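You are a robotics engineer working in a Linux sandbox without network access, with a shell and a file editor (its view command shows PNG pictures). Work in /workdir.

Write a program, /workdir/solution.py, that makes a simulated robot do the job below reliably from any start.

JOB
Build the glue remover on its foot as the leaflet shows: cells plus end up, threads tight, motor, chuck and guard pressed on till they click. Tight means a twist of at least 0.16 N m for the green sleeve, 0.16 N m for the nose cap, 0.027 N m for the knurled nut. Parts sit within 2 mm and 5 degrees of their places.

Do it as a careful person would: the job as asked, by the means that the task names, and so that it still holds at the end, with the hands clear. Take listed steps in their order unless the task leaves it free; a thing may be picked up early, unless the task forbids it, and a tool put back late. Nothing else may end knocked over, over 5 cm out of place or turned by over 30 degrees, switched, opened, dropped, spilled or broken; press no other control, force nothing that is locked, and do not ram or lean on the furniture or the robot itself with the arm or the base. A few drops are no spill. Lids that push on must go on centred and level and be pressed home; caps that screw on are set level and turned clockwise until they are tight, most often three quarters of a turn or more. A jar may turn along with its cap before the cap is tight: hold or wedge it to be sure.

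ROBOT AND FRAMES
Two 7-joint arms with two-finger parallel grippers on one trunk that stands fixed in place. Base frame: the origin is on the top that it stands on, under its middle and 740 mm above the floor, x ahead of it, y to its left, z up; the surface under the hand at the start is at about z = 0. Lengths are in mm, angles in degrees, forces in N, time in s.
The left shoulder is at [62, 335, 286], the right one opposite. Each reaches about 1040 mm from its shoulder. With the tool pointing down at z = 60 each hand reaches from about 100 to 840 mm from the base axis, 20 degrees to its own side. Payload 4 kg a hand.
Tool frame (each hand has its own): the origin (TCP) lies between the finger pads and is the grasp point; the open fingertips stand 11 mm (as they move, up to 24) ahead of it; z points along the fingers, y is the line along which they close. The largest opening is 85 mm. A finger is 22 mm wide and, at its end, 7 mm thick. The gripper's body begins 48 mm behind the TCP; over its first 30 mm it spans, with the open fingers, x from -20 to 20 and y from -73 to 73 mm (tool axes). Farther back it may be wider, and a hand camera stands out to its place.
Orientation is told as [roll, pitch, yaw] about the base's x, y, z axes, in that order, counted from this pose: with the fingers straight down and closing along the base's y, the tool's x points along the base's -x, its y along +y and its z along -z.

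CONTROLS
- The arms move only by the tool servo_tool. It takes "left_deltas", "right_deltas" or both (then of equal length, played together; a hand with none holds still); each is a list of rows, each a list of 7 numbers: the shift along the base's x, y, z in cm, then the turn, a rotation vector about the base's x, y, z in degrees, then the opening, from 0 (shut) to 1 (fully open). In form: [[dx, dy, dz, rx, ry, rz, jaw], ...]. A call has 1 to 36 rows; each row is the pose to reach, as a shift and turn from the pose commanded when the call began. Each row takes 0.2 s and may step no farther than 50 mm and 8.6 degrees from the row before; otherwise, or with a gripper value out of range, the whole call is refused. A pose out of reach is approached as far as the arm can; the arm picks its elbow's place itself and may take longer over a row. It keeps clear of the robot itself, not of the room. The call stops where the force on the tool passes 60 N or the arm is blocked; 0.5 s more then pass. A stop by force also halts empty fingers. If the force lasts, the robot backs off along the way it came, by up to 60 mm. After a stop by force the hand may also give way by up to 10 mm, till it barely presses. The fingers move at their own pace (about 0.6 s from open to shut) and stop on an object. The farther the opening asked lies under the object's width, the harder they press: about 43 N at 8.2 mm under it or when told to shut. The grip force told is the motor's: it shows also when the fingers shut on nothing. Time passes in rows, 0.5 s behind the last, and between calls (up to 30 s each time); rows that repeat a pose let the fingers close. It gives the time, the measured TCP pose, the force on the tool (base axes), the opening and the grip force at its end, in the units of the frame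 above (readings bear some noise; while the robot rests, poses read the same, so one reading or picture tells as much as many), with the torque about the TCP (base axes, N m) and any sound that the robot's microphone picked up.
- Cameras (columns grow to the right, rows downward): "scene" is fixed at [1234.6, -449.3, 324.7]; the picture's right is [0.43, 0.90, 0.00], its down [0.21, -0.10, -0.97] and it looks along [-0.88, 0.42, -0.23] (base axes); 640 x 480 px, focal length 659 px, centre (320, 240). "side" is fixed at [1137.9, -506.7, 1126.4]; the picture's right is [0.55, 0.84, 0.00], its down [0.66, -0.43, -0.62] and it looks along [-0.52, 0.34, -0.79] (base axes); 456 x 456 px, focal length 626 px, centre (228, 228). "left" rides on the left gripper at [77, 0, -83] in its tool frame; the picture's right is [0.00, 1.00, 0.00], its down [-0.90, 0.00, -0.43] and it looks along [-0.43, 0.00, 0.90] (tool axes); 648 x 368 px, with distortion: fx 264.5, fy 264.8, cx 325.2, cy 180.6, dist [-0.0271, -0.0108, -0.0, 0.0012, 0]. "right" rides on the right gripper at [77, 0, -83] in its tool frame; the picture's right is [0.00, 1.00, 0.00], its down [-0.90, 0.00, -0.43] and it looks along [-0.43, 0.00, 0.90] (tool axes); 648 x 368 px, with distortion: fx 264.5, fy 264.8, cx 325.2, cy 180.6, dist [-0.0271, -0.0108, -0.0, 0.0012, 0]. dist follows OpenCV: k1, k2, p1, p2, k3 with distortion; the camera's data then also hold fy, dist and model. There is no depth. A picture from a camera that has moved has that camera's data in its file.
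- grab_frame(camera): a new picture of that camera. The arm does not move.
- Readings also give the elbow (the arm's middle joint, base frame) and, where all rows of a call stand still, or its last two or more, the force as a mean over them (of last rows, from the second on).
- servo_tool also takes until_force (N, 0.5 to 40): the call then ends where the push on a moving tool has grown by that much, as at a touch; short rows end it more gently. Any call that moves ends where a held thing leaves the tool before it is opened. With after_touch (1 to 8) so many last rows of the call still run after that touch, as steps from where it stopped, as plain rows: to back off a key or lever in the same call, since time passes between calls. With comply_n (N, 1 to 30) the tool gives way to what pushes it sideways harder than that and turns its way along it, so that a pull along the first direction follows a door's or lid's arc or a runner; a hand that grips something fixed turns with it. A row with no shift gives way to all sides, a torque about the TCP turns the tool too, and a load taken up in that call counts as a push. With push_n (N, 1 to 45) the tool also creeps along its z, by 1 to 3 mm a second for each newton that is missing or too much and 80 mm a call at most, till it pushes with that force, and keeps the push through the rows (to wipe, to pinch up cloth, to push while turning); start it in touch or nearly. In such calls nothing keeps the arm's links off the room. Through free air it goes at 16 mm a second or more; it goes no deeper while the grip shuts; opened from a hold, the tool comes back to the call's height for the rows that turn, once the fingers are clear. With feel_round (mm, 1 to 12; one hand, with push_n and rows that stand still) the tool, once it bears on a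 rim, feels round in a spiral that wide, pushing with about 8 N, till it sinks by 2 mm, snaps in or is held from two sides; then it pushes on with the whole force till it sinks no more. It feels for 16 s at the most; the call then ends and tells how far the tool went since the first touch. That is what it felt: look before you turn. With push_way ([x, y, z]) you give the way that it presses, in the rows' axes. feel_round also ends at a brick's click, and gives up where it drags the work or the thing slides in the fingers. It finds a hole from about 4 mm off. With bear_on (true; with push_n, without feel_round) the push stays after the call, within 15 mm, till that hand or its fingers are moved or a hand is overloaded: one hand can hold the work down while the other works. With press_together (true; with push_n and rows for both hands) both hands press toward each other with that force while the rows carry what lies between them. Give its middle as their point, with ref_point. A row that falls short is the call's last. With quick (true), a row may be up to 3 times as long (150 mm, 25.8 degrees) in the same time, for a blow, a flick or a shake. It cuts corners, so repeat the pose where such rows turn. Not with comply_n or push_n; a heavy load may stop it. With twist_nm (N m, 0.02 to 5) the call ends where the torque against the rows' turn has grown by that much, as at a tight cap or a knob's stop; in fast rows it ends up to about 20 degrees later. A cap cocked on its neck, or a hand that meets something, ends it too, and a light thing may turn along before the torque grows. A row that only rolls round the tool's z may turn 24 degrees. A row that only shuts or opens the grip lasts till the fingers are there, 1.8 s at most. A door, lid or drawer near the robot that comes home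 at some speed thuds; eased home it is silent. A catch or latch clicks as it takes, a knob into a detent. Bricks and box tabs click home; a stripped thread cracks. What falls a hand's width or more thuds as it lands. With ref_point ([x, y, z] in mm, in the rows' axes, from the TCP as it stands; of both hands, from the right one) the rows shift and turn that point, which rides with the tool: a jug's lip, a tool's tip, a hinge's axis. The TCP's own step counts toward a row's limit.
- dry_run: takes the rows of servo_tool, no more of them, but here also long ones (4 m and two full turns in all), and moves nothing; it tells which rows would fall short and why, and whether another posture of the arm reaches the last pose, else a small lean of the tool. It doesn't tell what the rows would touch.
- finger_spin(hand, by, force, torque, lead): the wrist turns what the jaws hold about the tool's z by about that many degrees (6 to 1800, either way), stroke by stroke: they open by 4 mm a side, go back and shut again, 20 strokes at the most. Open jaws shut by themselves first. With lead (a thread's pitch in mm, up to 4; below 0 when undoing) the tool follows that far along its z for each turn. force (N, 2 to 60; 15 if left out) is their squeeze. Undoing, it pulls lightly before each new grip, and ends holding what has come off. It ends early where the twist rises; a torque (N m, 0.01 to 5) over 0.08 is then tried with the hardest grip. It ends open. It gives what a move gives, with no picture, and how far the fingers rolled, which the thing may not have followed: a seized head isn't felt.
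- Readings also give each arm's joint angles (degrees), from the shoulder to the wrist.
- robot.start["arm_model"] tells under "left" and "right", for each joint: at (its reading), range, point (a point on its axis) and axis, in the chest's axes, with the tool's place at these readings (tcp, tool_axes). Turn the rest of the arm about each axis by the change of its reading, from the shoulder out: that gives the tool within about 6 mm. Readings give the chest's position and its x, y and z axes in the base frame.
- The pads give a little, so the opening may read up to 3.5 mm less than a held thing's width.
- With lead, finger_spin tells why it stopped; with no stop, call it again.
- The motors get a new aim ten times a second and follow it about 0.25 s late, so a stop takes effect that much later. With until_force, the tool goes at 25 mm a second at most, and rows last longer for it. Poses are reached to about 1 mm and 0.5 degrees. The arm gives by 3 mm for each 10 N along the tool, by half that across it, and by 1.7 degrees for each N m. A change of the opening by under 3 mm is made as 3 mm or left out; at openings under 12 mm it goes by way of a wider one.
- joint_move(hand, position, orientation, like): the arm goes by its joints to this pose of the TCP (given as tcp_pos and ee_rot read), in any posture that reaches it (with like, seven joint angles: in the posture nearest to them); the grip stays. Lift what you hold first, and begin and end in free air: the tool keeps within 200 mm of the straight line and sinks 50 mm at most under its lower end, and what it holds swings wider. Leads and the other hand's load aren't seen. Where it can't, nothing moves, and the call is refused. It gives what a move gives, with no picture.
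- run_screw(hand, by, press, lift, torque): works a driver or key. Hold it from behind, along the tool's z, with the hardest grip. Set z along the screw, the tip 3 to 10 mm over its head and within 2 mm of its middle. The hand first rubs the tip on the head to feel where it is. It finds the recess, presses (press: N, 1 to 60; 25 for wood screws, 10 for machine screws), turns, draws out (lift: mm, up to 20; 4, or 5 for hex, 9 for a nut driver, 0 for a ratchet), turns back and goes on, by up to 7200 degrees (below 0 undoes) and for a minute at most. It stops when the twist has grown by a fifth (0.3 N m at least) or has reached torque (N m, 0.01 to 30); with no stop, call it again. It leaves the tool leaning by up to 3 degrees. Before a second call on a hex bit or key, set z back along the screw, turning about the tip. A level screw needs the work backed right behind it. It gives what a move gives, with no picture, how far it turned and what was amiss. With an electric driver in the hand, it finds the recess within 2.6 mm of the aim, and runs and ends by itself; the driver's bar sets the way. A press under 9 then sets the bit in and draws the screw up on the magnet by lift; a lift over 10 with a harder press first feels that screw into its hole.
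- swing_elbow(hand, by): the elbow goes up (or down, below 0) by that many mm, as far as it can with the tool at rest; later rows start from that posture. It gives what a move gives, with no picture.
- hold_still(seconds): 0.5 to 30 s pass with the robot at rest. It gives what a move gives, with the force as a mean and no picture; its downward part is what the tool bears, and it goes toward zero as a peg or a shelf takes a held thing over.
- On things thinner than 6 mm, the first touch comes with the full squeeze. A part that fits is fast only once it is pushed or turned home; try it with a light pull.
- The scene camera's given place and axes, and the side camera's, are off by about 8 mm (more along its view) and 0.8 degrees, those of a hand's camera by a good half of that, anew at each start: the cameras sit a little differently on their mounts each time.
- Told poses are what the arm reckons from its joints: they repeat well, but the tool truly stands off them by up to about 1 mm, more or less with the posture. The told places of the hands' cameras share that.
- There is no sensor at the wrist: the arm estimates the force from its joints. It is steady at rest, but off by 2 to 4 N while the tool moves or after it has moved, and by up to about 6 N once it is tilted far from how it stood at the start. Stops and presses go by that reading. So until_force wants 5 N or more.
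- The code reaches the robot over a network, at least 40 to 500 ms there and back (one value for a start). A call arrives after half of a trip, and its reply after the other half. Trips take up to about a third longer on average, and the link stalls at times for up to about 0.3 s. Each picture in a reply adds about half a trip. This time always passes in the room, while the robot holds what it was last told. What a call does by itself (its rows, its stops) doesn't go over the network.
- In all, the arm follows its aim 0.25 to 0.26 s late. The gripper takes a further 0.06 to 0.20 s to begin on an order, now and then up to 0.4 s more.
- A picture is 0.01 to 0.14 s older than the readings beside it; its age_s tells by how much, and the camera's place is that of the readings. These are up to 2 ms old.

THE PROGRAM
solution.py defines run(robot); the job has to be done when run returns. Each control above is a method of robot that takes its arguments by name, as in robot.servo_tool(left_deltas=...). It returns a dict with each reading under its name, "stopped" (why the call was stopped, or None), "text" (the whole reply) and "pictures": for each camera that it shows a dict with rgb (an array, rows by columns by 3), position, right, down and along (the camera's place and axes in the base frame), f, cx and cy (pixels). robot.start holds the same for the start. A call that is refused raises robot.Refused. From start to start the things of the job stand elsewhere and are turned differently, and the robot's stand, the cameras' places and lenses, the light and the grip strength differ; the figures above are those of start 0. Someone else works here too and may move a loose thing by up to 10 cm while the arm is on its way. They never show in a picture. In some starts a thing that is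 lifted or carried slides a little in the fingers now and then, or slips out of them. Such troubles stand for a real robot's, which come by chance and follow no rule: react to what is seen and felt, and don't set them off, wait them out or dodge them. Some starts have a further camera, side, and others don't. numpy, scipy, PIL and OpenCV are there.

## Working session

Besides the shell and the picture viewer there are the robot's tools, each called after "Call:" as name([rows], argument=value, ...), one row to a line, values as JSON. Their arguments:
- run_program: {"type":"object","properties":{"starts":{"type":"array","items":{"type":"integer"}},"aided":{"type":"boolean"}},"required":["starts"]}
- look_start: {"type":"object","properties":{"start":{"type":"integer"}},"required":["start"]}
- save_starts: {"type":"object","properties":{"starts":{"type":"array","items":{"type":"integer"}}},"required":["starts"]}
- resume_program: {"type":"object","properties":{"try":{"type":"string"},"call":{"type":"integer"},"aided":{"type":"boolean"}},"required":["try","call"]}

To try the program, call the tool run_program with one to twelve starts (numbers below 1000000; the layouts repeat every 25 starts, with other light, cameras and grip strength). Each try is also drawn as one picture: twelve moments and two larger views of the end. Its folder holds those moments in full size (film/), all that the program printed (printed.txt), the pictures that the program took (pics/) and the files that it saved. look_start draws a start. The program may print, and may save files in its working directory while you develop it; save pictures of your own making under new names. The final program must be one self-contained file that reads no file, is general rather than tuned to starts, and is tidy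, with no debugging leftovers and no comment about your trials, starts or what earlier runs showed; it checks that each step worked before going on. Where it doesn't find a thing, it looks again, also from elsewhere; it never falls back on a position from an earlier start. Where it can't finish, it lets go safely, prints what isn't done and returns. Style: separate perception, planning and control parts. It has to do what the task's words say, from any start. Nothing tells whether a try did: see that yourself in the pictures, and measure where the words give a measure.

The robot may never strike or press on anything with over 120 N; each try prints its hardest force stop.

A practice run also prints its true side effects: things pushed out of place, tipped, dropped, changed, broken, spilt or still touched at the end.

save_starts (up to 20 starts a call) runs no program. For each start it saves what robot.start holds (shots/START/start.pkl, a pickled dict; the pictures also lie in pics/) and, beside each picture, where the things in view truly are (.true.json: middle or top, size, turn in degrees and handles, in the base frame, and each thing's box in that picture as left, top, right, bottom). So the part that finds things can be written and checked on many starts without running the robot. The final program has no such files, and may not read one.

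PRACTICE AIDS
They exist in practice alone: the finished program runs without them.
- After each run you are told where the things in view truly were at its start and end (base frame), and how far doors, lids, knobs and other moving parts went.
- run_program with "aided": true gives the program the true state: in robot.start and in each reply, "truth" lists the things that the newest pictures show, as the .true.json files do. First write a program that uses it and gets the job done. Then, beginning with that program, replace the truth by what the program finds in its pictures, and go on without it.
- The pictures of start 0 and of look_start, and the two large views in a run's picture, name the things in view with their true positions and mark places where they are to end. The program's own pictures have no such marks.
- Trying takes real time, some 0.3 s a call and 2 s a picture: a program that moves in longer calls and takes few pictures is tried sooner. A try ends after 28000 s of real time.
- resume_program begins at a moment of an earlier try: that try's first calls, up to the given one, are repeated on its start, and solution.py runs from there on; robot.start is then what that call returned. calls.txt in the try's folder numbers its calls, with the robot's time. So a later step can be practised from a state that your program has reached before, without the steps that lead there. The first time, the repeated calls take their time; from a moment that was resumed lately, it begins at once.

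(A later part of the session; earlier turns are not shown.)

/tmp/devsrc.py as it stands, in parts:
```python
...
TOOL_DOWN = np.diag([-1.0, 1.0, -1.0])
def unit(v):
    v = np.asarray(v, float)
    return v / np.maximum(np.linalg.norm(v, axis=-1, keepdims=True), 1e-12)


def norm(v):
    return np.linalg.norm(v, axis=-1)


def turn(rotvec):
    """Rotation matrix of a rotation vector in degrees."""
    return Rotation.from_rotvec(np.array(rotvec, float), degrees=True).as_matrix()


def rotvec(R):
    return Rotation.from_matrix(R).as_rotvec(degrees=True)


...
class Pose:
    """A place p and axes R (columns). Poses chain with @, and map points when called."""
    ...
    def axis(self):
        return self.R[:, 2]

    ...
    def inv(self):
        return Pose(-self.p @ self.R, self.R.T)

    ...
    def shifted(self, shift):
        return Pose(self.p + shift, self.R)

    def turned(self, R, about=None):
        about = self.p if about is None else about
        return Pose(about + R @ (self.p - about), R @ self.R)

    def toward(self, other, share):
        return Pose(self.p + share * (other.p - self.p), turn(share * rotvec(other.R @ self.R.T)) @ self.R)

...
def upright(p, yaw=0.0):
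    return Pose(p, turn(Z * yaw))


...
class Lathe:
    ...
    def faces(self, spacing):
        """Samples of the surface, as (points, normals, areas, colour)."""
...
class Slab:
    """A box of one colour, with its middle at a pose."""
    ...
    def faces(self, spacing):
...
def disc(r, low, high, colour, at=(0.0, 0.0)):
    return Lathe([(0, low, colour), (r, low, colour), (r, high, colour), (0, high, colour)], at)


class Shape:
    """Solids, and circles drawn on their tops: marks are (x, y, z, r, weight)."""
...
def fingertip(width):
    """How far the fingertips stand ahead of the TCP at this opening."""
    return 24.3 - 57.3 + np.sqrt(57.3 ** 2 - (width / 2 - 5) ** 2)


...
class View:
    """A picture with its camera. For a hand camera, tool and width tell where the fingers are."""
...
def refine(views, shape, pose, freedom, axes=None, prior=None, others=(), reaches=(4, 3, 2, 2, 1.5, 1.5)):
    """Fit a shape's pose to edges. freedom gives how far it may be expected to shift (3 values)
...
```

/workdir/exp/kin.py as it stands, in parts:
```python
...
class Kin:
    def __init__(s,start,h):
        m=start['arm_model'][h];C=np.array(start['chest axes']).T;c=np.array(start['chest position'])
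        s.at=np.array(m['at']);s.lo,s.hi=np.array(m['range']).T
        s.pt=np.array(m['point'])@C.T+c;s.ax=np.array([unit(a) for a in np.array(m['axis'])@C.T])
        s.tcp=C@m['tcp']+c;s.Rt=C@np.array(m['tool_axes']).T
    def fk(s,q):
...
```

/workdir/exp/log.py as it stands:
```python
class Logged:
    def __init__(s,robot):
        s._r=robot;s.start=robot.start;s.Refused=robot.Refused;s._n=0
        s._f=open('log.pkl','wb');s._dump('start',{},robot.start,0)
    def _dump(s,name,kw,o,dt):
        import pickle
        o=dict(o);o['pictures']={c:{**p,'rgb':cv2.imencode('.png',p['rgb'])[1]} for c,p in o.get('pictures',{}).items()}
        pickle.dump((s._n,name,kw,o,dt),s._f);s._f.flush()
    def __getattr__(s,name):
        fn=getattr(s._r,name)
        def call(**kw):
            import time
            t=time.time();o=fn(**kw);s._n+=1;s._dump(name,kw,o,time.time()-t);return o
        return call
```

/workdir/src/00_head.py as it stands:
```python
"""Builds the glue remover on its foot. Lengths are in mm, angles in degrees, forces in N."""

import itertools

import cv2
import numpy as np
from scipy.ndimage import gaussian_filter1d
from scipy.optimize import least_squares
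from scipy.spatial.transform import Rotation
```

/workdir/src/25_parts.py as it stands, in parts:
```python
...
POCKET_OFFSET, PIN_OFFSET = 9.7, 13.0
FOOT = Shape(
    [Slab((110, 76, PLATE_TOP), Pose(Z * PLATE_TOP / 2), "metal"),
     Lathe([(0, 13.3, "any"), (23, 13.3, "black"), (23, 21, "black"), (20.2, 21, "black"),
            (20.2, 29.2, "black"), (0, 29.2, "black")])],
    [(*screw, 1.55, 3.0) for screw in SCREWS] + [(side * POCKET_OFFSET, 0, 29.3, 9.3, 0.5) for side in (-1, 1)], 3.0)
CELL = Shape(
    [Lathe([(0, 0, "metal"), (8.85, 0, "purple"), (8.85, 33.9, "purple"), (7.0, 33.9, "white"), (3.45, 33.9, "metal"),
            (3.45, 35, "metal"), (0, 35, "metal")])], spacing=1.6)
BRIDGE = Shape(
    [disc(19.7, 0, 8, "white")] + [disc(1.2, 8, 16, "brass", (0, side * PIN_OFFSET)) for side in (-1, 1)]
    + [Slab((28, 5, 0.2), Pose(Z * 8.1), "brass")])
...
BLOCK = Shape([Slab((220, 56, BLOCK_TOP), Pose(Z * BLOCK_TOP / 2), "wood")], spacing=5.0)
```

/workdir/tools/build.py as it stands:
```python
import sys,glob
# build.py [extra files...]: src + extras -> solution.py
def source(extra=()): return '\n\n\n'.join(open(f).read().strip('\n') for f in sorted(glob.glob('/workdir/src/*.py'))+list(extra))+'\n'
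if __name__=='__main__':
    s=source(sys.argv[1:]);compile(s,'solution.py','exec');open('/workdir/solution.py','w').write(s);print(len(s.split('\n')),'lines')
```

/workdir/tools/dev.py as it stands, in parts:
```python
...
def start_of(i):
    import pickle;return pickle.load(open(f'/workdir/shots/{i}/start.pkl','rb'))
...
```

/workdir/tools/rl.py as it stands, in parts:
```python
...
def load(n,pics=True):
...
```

```bash
cd /workdir
sed -i 's/^from scipy.optimize import least_squares/from scipy.optimize import least_squares\nfrom scipy.spatial import cKDTree/' src/00_head.py
cat >> src/25_parts.py <<'E'
LEAFLET = Shape([Slab((420, 305, 1), Pose([0, -22, 132.5], turn(X * 60.3)), "white")], spacing=8.0)
E
cat > src/50_kinematics.py <<'E'
# ======================================================================================
# Planning: the arms' kinematics and what they have to keep clear of
# ======================================================================================

def turns_about(axis, degrees):
    """One rotation matrix for each angle."""
    K = np.cross(np.eye(3), axis)
    angle = np.radians(degrees)[:, None, None]
    return np.eye(3) + np.sin(angle) * K + (1 - np.cos(angle)) * (K @ K)


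def zyz_angles(R, branch):
    """Euler angles z, y, z of each matrix; the middle one has the sign of branch."""
    return np.degrees([np.arctan2(branch * R[:, 1, 2], branch * R[:, 0, 2]),
                       branch * np.arccos(R[:, 2, 2].clip(-1, 1)),
                       np.arctan2(branch * R[:, 2, 1], -branch * R[:, 2, 0])]).T


def stacked(poses):
    return np.array([pose.p for pose in poses]), np.array([pose.R for pose in poses])


class Chain:
    """Kinematics of one arm. All methods work on many postures at once."""

    HAND_BALLS = np.array([[0, 0, -260, 44], [0, 0, -210, 42], [0, 0, -160, 42], [0, 0, -115, 44], [0, 0, -80, 46],
                           [74, 0, -97, 32], [58, 22, -154, 34], [58, -22, -154, 34], [-42, 0, -92, 30],
                           [0, 52, -75, 30], [0, -52, -75, 30], [0, 54, -38, 28], [0, -54, -38, 28],
                           [0, 46, -2, 20], [0, -46, -2, 20], [0, 0, 5, 24]], float)
    LINK_BALLS = [(1, 3, share, radius) for share, radius in ((0.2, 62), (0.4, 52), (0.6, 52), (0.8, 60), (1, 68))] \
        + [(3, 5, share, radius) for share, radius in ((0.25, 58), (0.5, 48), (0.75, 48), (1, 54))]

    def __init__(self, start, side):
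        model = start["arm_model"][side]
        chest = Pose(start["chest position"], np.array(start["chest axes"]).T)
        self.at = np.array(model["at"], float)
        self.low, self.high = np.array(model["range"], float).T
        self.points, self.axes = chest(model["point"]), unit(np.array(model["axis"]) @ chest.R.T)
        self.tool = chest @ Pose(model["tcp"], Rotation.from_matrix(np.array(model["tool_axes"]).T).as_matrix())
        p, R, joints, axes = self.forward(np.zeros(7))
        self.straight_tool, self.sense = R[0], np.sign(axes[0, :, 1] + axes[0, :, 2])
        self.shoulder = np.array([*joints[0, 0, :2], joints[0, 1, 2]])
        self.upper, self.fore, self.hand = np.diff([*joints[0, [1, 3, 5], 2], p[0, 2]])
        self.base = np.array([[*self.shoulder[:2], z, r] for z, r in ((40, 54), (110, 54), (190, 56), (280, 66))])
        self.radii = np.array([ball[3] for ball in self.LINK_BALLS] + list(self.HAND_BALLS[:, 3]))

    def forward(self, q):
        """The tool's place and axes, and a point on each joint and its axis."""
        q = np.atleast_2d(q)
        R, shift, joints, axes = np.tile(np.eye(3), (len(q), 1, 1)), np.zeros((len(q), 3)), [], []
        for j in range(7):
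            joints.append(R @ self.points[j] + shift)
            axes.append(R @ self.axes[j])
            R = R @ turns_about(self.axes[j], q[:, j] - self.at[j])
            shift = joints[-1] - R @ self.points[j]
        return R @ self.tool.p + shift, R @ self.tool.R, np.stack(joints, 1), np.stack(axes, 1)

    def pose(self, q):
        p, R, _, _ = self.forward(q)
        return Pose(p[0], R[0])

    def balls(self, q):
        """Centres of the balls that cover the links and the hand."""
        p, R, joints, _ = self.forward(q)
        links = [joints[:, a] + share * (joints[:, b] - joints[:, a]) for a, b, share, _ in self.LINK_BALLS]
        return np.concatenate([np.stack(links, 1), p[:, None] + self.HAND_BALLS[:, :3] @ R.transpose(0, 2, 1)], 1)

    def solve(self, p, R, q, steps=6):
        """Move postures the least that brings the tool to the poses; also tells which got there."""
        q = np.array(np.atleast_2d(q), float)
        for step in range(steps + 1):
            at, axes_at, joints, axes = self.forward(q)
            error = np.hstack([(p - at) / 300, Rotation.from_matrix(R @ axes_at.transpose(0, 2, 1)).as_rotvec()])
            if step < steps:
                J = np.concatenate([np.cross(axes, at[:, None] - joints) / 300, axes], 2)
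                move = (J @ np.linalg.solve(J.transpose(0, 2, 1) @ J + 3e-4 * np.eye(6), error[..., None]))[..., 0]
                q += np.degrees(move * np.minimum(1, 0.35 / np.abs(move).max(1, keepdims=True).clip(1e-9)))
        return q, norm(error) < 1.0 / 300

    def slack(self, q):
        """Degrees from each posture to the nearest end of a joint; a stretched elbow is an end."""
        return np.minimum(np.minimum(q - self.low, self.high - q).min(-1), q[..., 3] - 14)

    def postures(self, poses, swivels=(0, -20, 20, -40, 40, -62, 62, -85, 85)):
        """All postures for these tool poses, as (index of the pose, joint angles)."""
        p, R = stacked(poses)
        line = p - R[:, :, 2] * self.hand - self.shoulder
        span = norm(line)
        near = np.flatnonzero((span < self.upper + self.fore - 3) & (span > 235))
        index, swivel = np.repeat(near, len(swivels)), np.radians(np.tile(swivels, len(near)))[:, None]
        if not len(index):
            return index, np.zeros((0, 7))
        along, span = unit(line[index]), span[index, None]
        lift = np.arccos((self.upper ** 2 + span ** 2 - self.fore ** 2) / (2 * self.upper * span))
        up = unit(Z - along * along[:, 2:] + 1e-6)
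        upper = along * np.cos(lift) + (up * np.cos(swivel) + np.cross(along, up) * np.sin(swivel)) * np.sin(lift)
        fore = unit(line[index] - upper * self.upper)
        hinge = unit(np.cross(upper, fore))
        shoulder = np.stack([np.cross(hinge, upper), hinge, upper], -1)
        elbow = np.degrees(np.arccos((upper * fore).sum(1).clip(-1, 1)))
        wrist = (shoulder @ turns_about(Y, elbow)).transpose(0, 2, 1) @ R[index] @ self.straight_tool.T
        q = np.vstack([np.c_[zyz_angles(shoulder, a), elbow, zyz_angles(wrist, b)] for a in (1, -1) for b in (1, -1)])
        index, q = np.tile(index, 4), q * self.sense
        keep = (self.slack(q) > -3) & (np.abs(q[:, 0]) < 135) & (np.abs(q[:, 2]) < 140)
        if not keep.any():
            return index[keep], q[keep]
        index = index[keep]
        q, reached = self.solve(p[index], R[index], q[keep], 3)
        keep = reached & (self.slack(q) > 2)
        return index[keep], q[keep]

    def awkwardness(self, q):
        """A cost for postures: joints near their ends, a low elbow, a wrist bent the other way."""
        room = np.minimum(q - self.low, self.high - q)
        elbow = self.forward(q)[2][:, 3]
        return (np.maximum(0, 1 - room / [30, 20, 30, 18, 35, 20, 35]) ** 2).sum(1) * 2 \
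            + np.maximum(0, 620 - elbow[:, 2]) / 400 + np.abs(q[:, 2]) / 200 + np.abs(q[:, 4]) / 300 \
            + 0.3 * (q[:, 5] < 0) + np.maximum(0, 35 - q[:, 3]) / 30


def hand_boxes(width, opening):
    """Boxes (lower and upper corners) round a hand whose fingers move between two widths."""
    tip, short, inner, outer = fingertip(width), fingertip(opening), width / 2, opening / 2
    half = [[[-11, inner, short - 38], [11, outer + 7.5, tip]],
            [[-11, inner + 6, short - 38], [11, outer + 14, tip - 5]],
            [[-19, inner - 4, short - 58], [19, outer + 33, tip - 36]],
            [[-20, 0, -98], [20, max(outer + 33, 66), -46]]]
    boxes = half + [[[a[0], -b[1], a[2]], [b[0], -a[1], b[2]]] for a, b in half]
    return np.array(boxes + [[[-38, -42, -310], [38, 42, -60]], [[30, -19, -122], [101, 19, -72]],
                             [[-60, -18, -115], [-30, 18, -69]], [[30, -47, -170], [90, 47, -138]]], float)


def box_gap(boxes, points):
    """Distance from the nearest of the points to the nearest of the boxes."""
    if not len(points):
        return np.inf
    return float(norm(np.maximum(np.maximum(boxes[:, None, 0] - points, points - boxes[:, None, 1]), 0)).min())


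def box_corners(boxes):
    return np.concatenate([boxes[:, pick, [0, 1, 2]] for pick in itertools.product((0, 1), repeat=3)])


class Obstacles:
    """The table, walls, the mast, the other arm and the things, as one arm has to avoid them."""

    MAST = np.array([[0, 0, 30, 56], [-15, 0, 105, 72]] + [[-25 - 13.5 * k, 0, 140 + 63 * k, 42] for k in range(13)])

    def __init__(self, chain, walls, other_balls, points):
        self.chain, self.walls, self.points = chain, walls, np.reshape(points, (-1, 3))
        self.fixed = np.vstack([self.MAST, other_balls])
        self.tree = cKDTree(self.points) if len(self.points) else None

    def arm_gap(self, q, with_hand=True, load=None):
        """Clearance of each posture. Without the hand, its nearness to table and things is left to
        hand_gap. load is a held thing, as a ball (x, y, z, r) in the tool frame."""
        chain, links = self.chain, len(self.chain.LINK_BALLS)
        centres, radii = chain.balls(q), chain.radii
        if load is not None:
            p, R, _, _ = chain.forward(q)
            centres, radii = np.concatenate([centres, (p + R @ load[:3])[:, None]], 1), np.r_[radii, load[3]]
        gaps = (norm(centres[:, :, None] - self.fixed[:, :3]) - self.fixed[:, 3]).min(2) - radii
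        for normal, offset in self.walls:
            gaps = np.minimum(gaps, offset - centres @ normal - radii)
        own = np.concatenate([np.broadcast_to(chain.base[:, :3], (len(centres), 4, 3)), centres[:, :3]], 1)
        own_gaps = (norm(centres[:, :, None] - own[:, None]) - np.r_[chain.base[:, 3], radii[:3]]).min(2) - radii
        gaps[:, links - 1:] = np.minimum(gaps, own_gaps)[:, links - 1:]
        count = len(radii) if with_hand else links + 2
        near = centres[:, :count, 2]
        if self.tree is not None:
            near = np.minimum(near, self.tree.query(centres[:, :count], distance_upper_bound=140)[0])
        gaps[:, :count] = np.minimum(gaps[:, :count], near - radii[:count])
        return gaps.min(1)

    def hand_gap(self, poses, boxes):
        """The least clearance between the things and the hand's boxes at these tool poses."""
        gap = np.inf
        for pose in poses:
            local = pose.local(self.points)
            local = local[(np.abs(local[:, :2]) < 125).all(1) & (local[:, 2] < 110) & (local[:, 2] > -330)]
            gap = min(gap, box_gap(boxes, local))
        return gap

    def route(self, start, goal, load=None):
        """Postures that lead from start to goal in straight, free joint moves, or None."""
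        ends = self.arm_gap(np.array([start, goal]), load=load)

        def free(a, b):
            q = np.linspace(a, b, int(np.abs(b - a).max() / 2.5) + 2)
            needed = np.minimum(28.0, np.minimum(ends[0] - 3 + 0.6 * norm(q - start), ends[1] - 3 + 0.6 * norm(q - goal)))
            return bool((self.arm_gap(q, load=load) > needed).all())

        if free(start, goal):
            return [goal]
        random = np.random.default_rng(0)
        trees = [[[start]], [[goal]]]
        for spread in np.linspace(12, 70, 24):
            vias = start + random.uniform(0, 1, (60, 1)) * (goal - start) + random.normal(0, spread, (60, 7))
            vias = vias[self.chain.slack(vias) > 3]
            vias = vias[self.arm_gap(vias, load=load) > 35] if len(vias) else vias
            for via in sorted(vias, key=lambda v: norm(v - start) + norm(v - goal))[:8]:
                joined = []
                for tree in trees:
                    paths = sorted(tree, key=lambda path: norm(path[-1] - via) + 40 * len(path))[:3]
                    path = next((path for path in paths if free(path[-1], via)), None)
                    joined.append(path)
                    if path:
                        tree.append(path + [via])
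                if all(joined):
                    return joined[0][1:] + [via] + joined[1][::-1]
        return None
E
cat > src/70_control.py <<'E'
# ======================================================================================
# Control: one arm with its hand and camera
# ======================================================================================

class Setback(Exception):
    """A step didn't work; it may be tried again."""


class Arm:
    OPEN = 85.0

    def __init__(self, robot, side):
        self.robot, self.side = robot, side
        self.chain = Chain(robot.start, side)
        self._read(robot.start)
        self.aim, self.opening = self.pose, min(self.width, self.OPEN)
        self.told_camera = self.pose.inv() @ View(robot.start["pictures"][side]).told
        self.mount = Pose()
        self.calibrated = False

    def _read(self, reply):
        def reading(name):
            return np.array(reply[self.side + "_" + name], float)

        self.reply = reply
        self.pose = Pose(reading("tcp_pos"),
                         Rotation.from_euler("xyz", reading("ee_rot"), degrees=True).as_matrix() @ TOOL_DOWN)
        self.q, self.force, self.torque = reading("joint angles"), reading("wrist_force"), reading("wrist_torque")
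        self.width = float(reading("grip_width"))

    @property
    def camera(self):
        """The camera's pose in the tool frame."""
        return self.told_camera @ self.mount

    def said(self, word):
        return word in self.reply["text"]

    def view_of(self, picture):
        view = View(picture, self.mount, width=self.width)
        view.tool = view.told @ self.told_camera.inv()
        return view

    def look(self):
        return self.view_of(self.robot.grab_frame(camera=self.side)["pictures"][self.side])

    def play(self, poses, opening=None, **options):
        """Send these poses as rows. Returns why the arm stopped early, or None."""
        self.opening = self.opening if opening is None else float(np.clip(opening, 0, self.OPEN))
        for first in range(0, len(poses), 36):
            batch = poses[first:first + 36]
            rows = [[*map(float, (pose.p - self.aim.p) / 10), *map(float, rotvec(pose.R @ self.aim.R.T)),
                     self.opening / self.OPEN] for pose in batch]
            self._read(self.robot.servo_tool(**{self.side + "_deltas": rows}, **options))
            stopped = self.reply["stopped"] or ("out of reach" if self.said("out of reach") else None)
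            self.aim = self.pose if stopped or "push_n" in options else batch[-1]
            if stopped:
                return stopped
        return None

    def move(self, *goals, step=30.0, turn_step=6.0, rest=0, opening=None, **options):
        """Go through the goals in straight lines, then rest for some rows."""
        poses, last = [], self.aim
        for goal in goals:
            distance, angle = last.gap(goal)
            count = int(max(1, np.ceil(distance / step), np.ceil(angle / turn_step)))
            poses += [last.toward(goal, (k + 1) / count) for k in range(count)]
            last = goal
        return self.play(poses + [last] * rest, opening, **options)

    def grip(self, opening):
        self.play([self.aim] * 3, opening)
        return self.width

    def joint_move(self, q):
        pose = self.chain.pose(q)
        angles = Rotation.from_matrix(pose.R @ TOOL_DOWN).as_euler("xyz", degrees=True)
        self._read(self.robot.joint_move(hand=self.side, position=pose.p.tolist(), orientation=angles.tolist(),
                                         like=q.tolist()))
        self.aim = self.pose if self.reply["stopped"] else pose
        if self.reply["stopped"]:
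            raise Setback("the %s arm was stopped on its way: %s" % (self.side, self.reply["stopped"]))

    def follow(self, route):
        """Go through postures, in joint moves short enough for the tool to stay near their chord."""
        route = list(route)
        while route:
            p = self.chain.forward(np.linspace(self.q, route[0], 13))[0]
            bows = norm(p - np.linspace(p[0], p[-1], 13)).max() > 110 or p[:, 2].min() < p[[0, -1], 2].min() - 25
            try:
                if not bows:
                    self.joint_move(route[0])
                    route.pop(0)
                    continue
            except self.robot.Refused as refusal:
                if np.abs(route[0] - self.q).max() < 8:
                    raise Setback("a joint move of the %s arm was refused: %s" % (self.side, refusal))
            route.insert(0, (self.q + route[0]) / 2)
E
cat > exp/x.py <<'E'
np.set_printoptions(precision=2,suppress=True,linewidth=170)
def truth(o,name): return [t for t in o['truth'] if t['name']==name]
def lie(shape,c,yaw):
    R=turn(Z*yaw)@turn(Y*90);return Pose(np.array(c,float)-R@shape.middle,R)
def show(A,tag=''):
    ex=' | '.join(l for l in A.reply['text'].split('\n') if not l.startswith(('left_','right_','chest','truth','clock')) and 'joints allow' not in l)
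    print(tag,A.pose.p,'e',A.pose.p-A.aim.p,'F',A.force,'T',A.torque,'w',A.width,A.reply[A.side+'_gripper_force'],ex[:400])
FOOT0=upright([399.3,-35.2,.4],.1)
def setup(robot):
    robot=Logged(robot);A=Arm(robot,'right');L=Arm(robot,'left');A.mount=Pose([0.52,5.79,4.9],turn([-0.21,0.13,-0.13]))
    return robot,A,L
def obst(A,L,tower=0):
    pts=[upright([426,291,0],2)(LEAFLET.points),FOOT0(FOOT.points),upright([623,-28,0],-11)(BLOCK.points),FOOT0(disc(24,0,tower+30,'any').faces(5)[0][0])]+[FOOT0(f[0]) for f in disc(24,0,tower+30,'any').faces(5)]
    other=np.vstack([np.c_[L.chain.balls(L.q)[0],L.chain.radii],L.chain.base])
    return Obstacles(A.chain,[(Y,440),(-X,280)],other,np.vstack(pts))
def goto(A,L,goal,up=90,tower=0,final=True):
    """joint route to above the goal, then down"""
    O=obst(A,L,tower);h=goal.shifted(Z*up)
    _,q=A.chain.postures([goal]);q2,ok=A.chain.solve(h.p,h.R,q)
    ok&=(A.chain.slack(q2)>2)&(O.arm_gap(q2)>5)&(O.arm_gap(q,False)>10)
    c=A.chain.awkwardness(q)+np.abs(q2-A.q).max(1)/300+1e3*~ok
    if c.min()>500: raise Setback('no posture')
    A.follow(O.route(A.q,q2[c.argmin()]))
    if final: A.move(goal,rest=1)
def top(p,yaw,tilt=0): return Pose(p,turn(Z*yaw)@turn(Y*tilt)@TOOL_DOWN)
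def pt(A,name,robot): 
    for t in truth(A.reply,name): print('   truth',name,t['centre'],t['yaw'],t['tilt'],t['foot_top_z'])
E
cat > exp/e6.py <<'E'
def run(robot):
    robot,A,L=setup(robot)
    L.move(Pose([380,260,480],L.pose.R))
    # finger tip heights
    goto(A,L,top([400,-250,40],-45))
    for w in(85,40,18,0):
        A.move(top([400,-250,fingertip(w)+5],-45),opening=w,rest=2);A.move(A.aim.shifted(-Z*10),step=1,until_force=5);show(A,'tip %d %.1f'%(w,fingertip(w)));A.move(A.aim.shifted(Z*20))
    for k,c in enumerate(([305,-209.2,0],[348.2,23.6,0])):
        g=top(np.array(c)+[0,0,24+24],0 if k==0 else 20)
        A.grip(45);goto(A,L,g.shifted(Z*30));v=A.look();q=refine([v],CELL,upright(c).shifted(Z*.3),[2,2,.01,.01,.01,.01]);print('cell',q)
        g.p[:2]=q.p[:2];A.move(g,rest=1);show(A,'at');A.grip(0);show(A,'shut');v=A.look();held=A.pose.inv()@q
        A.move(A.aim.shifted(Z*80),rest=1);v=A.look();h=refine([v],CELL,v.tool@held,[1,1,.01,1,1,.01],v.tool.R);print('held',held,v.tool.inv()@h)
        seat=FOOT0@Pose([POCKET_OFFSET*(1 if k==0 else -1),0,29.3+4]);g=top(seat.p+[0,0,g.p[2]],0)
        goto(A,L,g,50);v=A.look();f=refine([v],FOOT,FOOT0,[1,1,.3,.01,.01,.3],others=[(CELL,v.tool@held)]);print('foot',f);show(A,'hover')
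        g.p[:2]=(f@Pose([POCKET_OFFSET*(1 if k==0 else -1),0,0])).p[:2]-(g.R@held.p)[:2]
        A.move(g);A.move(g.shifted(-Z*25),step=2,until_force=6);show(A,'down');print('cell bottom',A.pose@held)
        A.look();A.grip(30);A.move(A.aim.shifted(Z*60),rest=1);A.look();A.robot.grab_frame(camera='side');show(A,'up');pt(A,'purple cell',robot)
    for yaw in(0,-90):
        goto(A,L,top(FOOT0.p+[0,0,85],yaw),50);A.look()
    # bridge
    A.grip(60);b=upright([87.3,157.3,.2],36)
    print(A.chain.postures([top([87,157,24],y) for y in(36,126,216,306)])[0])
    g=top([87.3,157.3,24.5],126)
    goto(A,L,g.shifted(Z*25));v=A.look();b=refine([v],BRIDGE,b,[2,2,.01,.01,.01,3]);print('bridge',b,b.yaw);g.p[:2]=b.p[:2]
    A.move(g,rest=1);show(A,'at');A.grip(0);show(A,'shut');A.look();held=A.pose.inv()@b
    A.move(A.aim.shifted(Z*150),rest=1);v=A.look();h=v.tool.inv()@refine([v],BRIDGE,v.tool@held,[1,1,.01,1,1,2],v.tool.R);print('held',held,h,rotvec(h.R@held.R.T));held=h
    seat=FOOT0@upright([0,0,60],180);g=seat@held.inv();goto(A,L,g,60,30);v=A.look();show(A,'hover')
    A.move(g.shifted(-Z*22),step=2,until_force=6);show(A,'down');print('bridge bottom',A.pose@held);A.look()
    A.grip(55);A.move(A.aim.shifted(Z*50),rest=1);A.look();show(A,'up');pt(A,'contact bridge',robot)
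    A.move(A.aim.turned(turn(Z*60)),rest=1);A.look()
E
python3 tools/build.py exp/log.py exp/x.py exp/e6.py; cat > /tmp/a.py <<'E'
exec(open('/workdir/tools/dev.py').read())
s=start_of(0);C=Chain(s,'right');print(C.sense,C.upper,C.fore,C.hand,C.shoulder,Chain(s,'left').sense)
t=time.time();i,q=C.postures([Pose([400,-35,80],turn(Z*y)@TOOL_DOWN) for y in range(0,360,10)]);print(len(i),time.time()-t,len(set(i)))
print(np.c_[q,C.awkwardness(q)][i==0])
E
python3 /tmp/a.py
```

```text
885 lines
[ 1.  1. -1.  1. -1.  1. -1.] 420.77943634454454 314.3177224844127 309.5001761485165 [  60.13 -329.78  285.8 ] [-1.  1.  1.  1.  1.  1.  1.]
791 0.0296628475189209 36
[[  40.75   35.61    0.    103.71   -0.     40.68  139.23    0.  ]
 [  62.05   38.35   32.07  104.59  -27.74   45.06  164.48    1.25]
 [  20.19   40.17  -31.44  102.86   28.39   45.04  113.84    0.28]
 [   7.24   49.91  -55.81  102.37   49.68   56.09   95.94    0.59]
 [  83.83   60.39   78.6   105.37  -63.18   72.74 -165.66    2.01]
 [   0.88   63.31  -75.95  102.15   65.58   72.14   84.19    0.95]
 [  85.24   75.75   96.46  105.42  -74.54   92.28 -158.73    1.9 ]
 [   0.09   78.23  -93.59  102.13   77.74   90.98   77.28    1.33]
 [  62.11   38.38   32.07  104.55  152.25  -45.08  -15.59    1.23]
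 [  20.25   40.15  -31.44  102.91 -151.61  -45.    -66.23    1.21]
 [  76.41   47.11   57.58  105.05  131.92  -56.22    2.33    1.16]
 [   7.27   49.88  -55.82  102.46 -130.31  -56.04  -84.15    1.16]
 [  83.84   60.42   78.58  105.28  116.81  -72.77   14.26    1.41]
 [   0.89   63.29  -75.96  102.25 -114.42  -72.1   -95.91    1.41]
 [  85.24   75.77   96.44  105.31  105.43  -92.29   21.17    1.73]
 [   0.1    78.23  -93.6   102.23 -102.27  -90.96 -102.83    1.71]
 [ -99.63  -61.08 -102.12  102.27  -63.14   73.6  -165.21    2.1 ]
 [ -98.06  -75.88  -84.28  102.22  -74.99   92.46 -158.71    1.84]
 [-106.94  -48.14 -122.83  102.42  132.06  -57.46    3.68    1.5 ]
 [ -99.62  -61.12 -102.14  102.17  116.84  -73.63   14.7     1.54]
 [ -98.06  -75.9   -84.3   102.12  104.99  -92.46   21.19    1.67]]
```

Call:
run_program(starts=[0], aided=true)

```text
start 0: the program ran to its end; ended at 117 s after 78 calls; force stops 0; side effects: none; picture: runs/008_start0/film.png
truly, at the start (base frame, mm): purple cell middle [349.0, 24.0, 18.0], turned -151.0 degrees; purple cell middle [306.0, -209.0, 18.0], turned 15.0 degrees; contact bridge middle [88.0, 158.0, 8.0], turned 36.0 degrees; round board middle [549.0, -14.0, 27.0], turned -11.0 degrees; motor cup middle [152.0, -142.0, 8.0], turned -91.0 degrees; steel rod middle [706.0, -43.0, 28.0], turned -11.0 degrees; silver motor middle [424.0, -105.0, 14.0], turned -158.0 degrees; green sleeve middle [218.0, -68.0, 23.0], turned -100.0 degrees; nose cap middle [317.0, 134.0, 10.0], turned -33.0 degrees; brass chuck middle [749.0, -109.0, 6.0], turned 58.0 degrees; knurled nut middle [332.0, 71.0, 6.0], turned 109.0 degrees; rod guard middle [446.0, 48.0, 10.0], turned -21.0 degrees; leaflet middle [426.0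, 291.0, 133.0], turned 2.0 degrees; parts block middle [623.0, -28.0, 13.0], turned -11.0 degrees
truly, at the end (base frame, mm): purple cell middle [391.0, -35.0, 36.0], turned -171.0 degrees; purple cell middle [410.0, -35.0, 36.0], turned 15.0 degrees; contact bridge middle [400.0, -36.0, 57.0], turned -180.0 degrees; round board middle [549.0, -14.0, 27.0], turned -11.0 degrees; motor cup middle [152.0, -142.0, 8.0], turned -91.0 degrees; steel rod middle [706.0, -43.0, 28.0], turned -11.0 degrees; silver motor middle [424.0, -105.0, 14.0], turned -158.0 degrees; green sleeve middle [218.0, -68.0, 23.0], turned -100.0 degrees; nose cap middle [317.0, 134.0, 10.0], turned -33.0 degrees; brass chuck middle [749.0, -109.0, 6.0], turned 58.0 degrees; knurled nut middle [332.0, 71.0, 6.0], turned 109.0 degrees; rod guard middle [446.0, 48.0, 10.0], turned -21.0 degrees; parts block middle [623.0, -28.0, 13.0], turned -11.0 degrees; leaflet middle [426.0, 291.0, 133.0], turned 2.0 degrees
 ] T [ 0.39  0.16 -0.09] w 17.9 42.7 
down [409.  -34.8  65.6] e [0. 0. 0.] F [-0.4 -1.9  1. ] T [0.43 0.12 0.03] w 17.9 42.8 stopped in row 11 (right hand): the force on the tool changed by as much as was asked; the commanded pose now lies on the row's line, as far along as the tool got
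cell bottom (410.0, -34.8, 18.1)
up [409.2 -35.5 125.8] e [ 0.2 -0.7  0.2] F [ 1.  -1.1 -1.4] T [0.21 0.26 0.15] w 29.6 0.0 
   truth purple cell [349.0, 24.0, 18.0] -151.0 0 [0.0, 35.0]
   truth purple cell [410.0, -35.0, 36.0] 15.0 0 [18.0, 53.0]
cell (348.5, 23.9, 0.3)
at [348.   23.6  47.4] e [-0.52 -0.28 -0.6 ] F [-0.5 -1.  -1.7] T [ 0.18 -0.08  0.08] w 44.9 0.0 
shut [348.2  23.6  47.6] e [-0.32 -0.28 -0.4 ] F [-0.3 -1.  -1.5] T [ 0.13 -0.07  0.07] w 17.9 42.8 
held (-0.4, 0.1, 47.3) (-0.8, -0.3, 47.3)
foot (399.7, -35.5, 0.1)
hover [389.8 -35.1  81.5] e [ 0.2   0.12 -0.2 ] F [ 1.4 -0.4  0. ] T [ 0.13  0.31 -0.12] w 17.9 43.4 
down [389.3 -34.9  65.8] e [0. 0. 0.] F [ 0.5 -0.4 -0.1] T [ 0.08 -0.02 -0.1 ] w 17.9 43.2 stopped in row 11 (right hand): the force on the tool changed by as much as was asked; the commanded pose now lies on the row's line, as far along as the tool got
cell bottom (389.8, -34.7, 18.5)
up [389.5 -35.4 125.9] e [ 0.2 -0.5  0.1] F [ 1.  -0.9 -0.3] T [ 0.07  0.11 -0.03] w 29.6 0.2 
   truth purple cell [391.0, -35.0, 36.0] -171.0 0 [18.0, 53.0]
   truth purple cell [410.0, -35.0, 36.0] 15.0 0 [18.0, 53.0]
[0 0 0 0 0 0 0 0 1 1 1 1 1 1 1 1 2 2 2 2 2 2 2 2 2 3 3 3 3 3 3 3 3 3 0 0 0 0 0 0 0 0 1 1 1 1 1 1 1 1 2 2 2 2 2 2 2 3 3 3 3 3 3 3 0 0 0 0 1 1 1 1 1 2 2 2 2 2 2 3 3 3 3 3
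 3 0 0 0 0 0 0 1 1 1 1 1 1 2 2 2 2 3 3 3 3 3]
bridge (87.7, 157.6, 0.2) 36.46255498184875
at [ 87.6 157.5  24.3] e [-0.11 -0.08 -0.2 ] F [ 0.7 -2.2 -1.4] T [ 0.34  0.23 -0.05] w 60.8 0.1 
shut [ 87.6 157.6  24.8] e [-0.11  0.02  0.3 ] F [ 1.1 -2.2 -0.5] T [ 0.37  0.25 -0.11] w 39.4 42.9 
held (0.1, 0.1, 24.6) (-0.0, -0.5, 24.6) [0.29 0.69 0.31]
hover [399.6 -35.6  84.8] e [-0.24 -0.79 -0.2 ] F [ 1.6  0.4 -0.9] T [0.08 0.18 0.22] w 39.4 42.3 
down [400.3 -35.1  76.7] e [0. 0. 0.] F [ 0.8 -1.3  0. ] T [0.43 0.04 0.12] w 39.4 43.4 stopped in row 7 (right hand): the force on the tool changed by as much as was asked; the commanded pose now lies on the row's line, as far along as the tool got
bridge bottom (399.8, -35.5, 52.1)
up [399.8 -34.7 127. ] e [-0.5  0.4  0.3] F [ 2.  -1.1 -0.1] T [ 0.39  0.36 -0.02] w 55.0 0.0 
   truth contact bridge [400.0, -36.0, 57.0] -180.0 9 [46.0, 69.0]
```

```bash
cd /workdir; ls; ls src exp tools runs; wc -l src/*
```

```text
exp
pics
runs
shots
solution.py
src
start0
tools
v
exp:
base.py
e1.py
e2.py
e3.py
e4.py
e5.py
e6.py
kin.py
log.py
x.py

runs:
003_start0
004_start0
005_start0
006_start0
007_start0
008_start0

src:
00_head.py
10_geometry.py
20_shapes.py
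25_parts.py
30_vision.py
50_kinematics.py
70_control.py

tools:
build.py
dev.py
dims.py
lay.py
mont.py
rect.py
rl.py
   10 src/00_head.py
   93 src/10_geometry.py
  156 src/20_shapes.py
   46 src/25_parts.py
  181 src/30_vision.py
  211 src/50_kinematics.py
   98 src/70_control.py
  795 total
```

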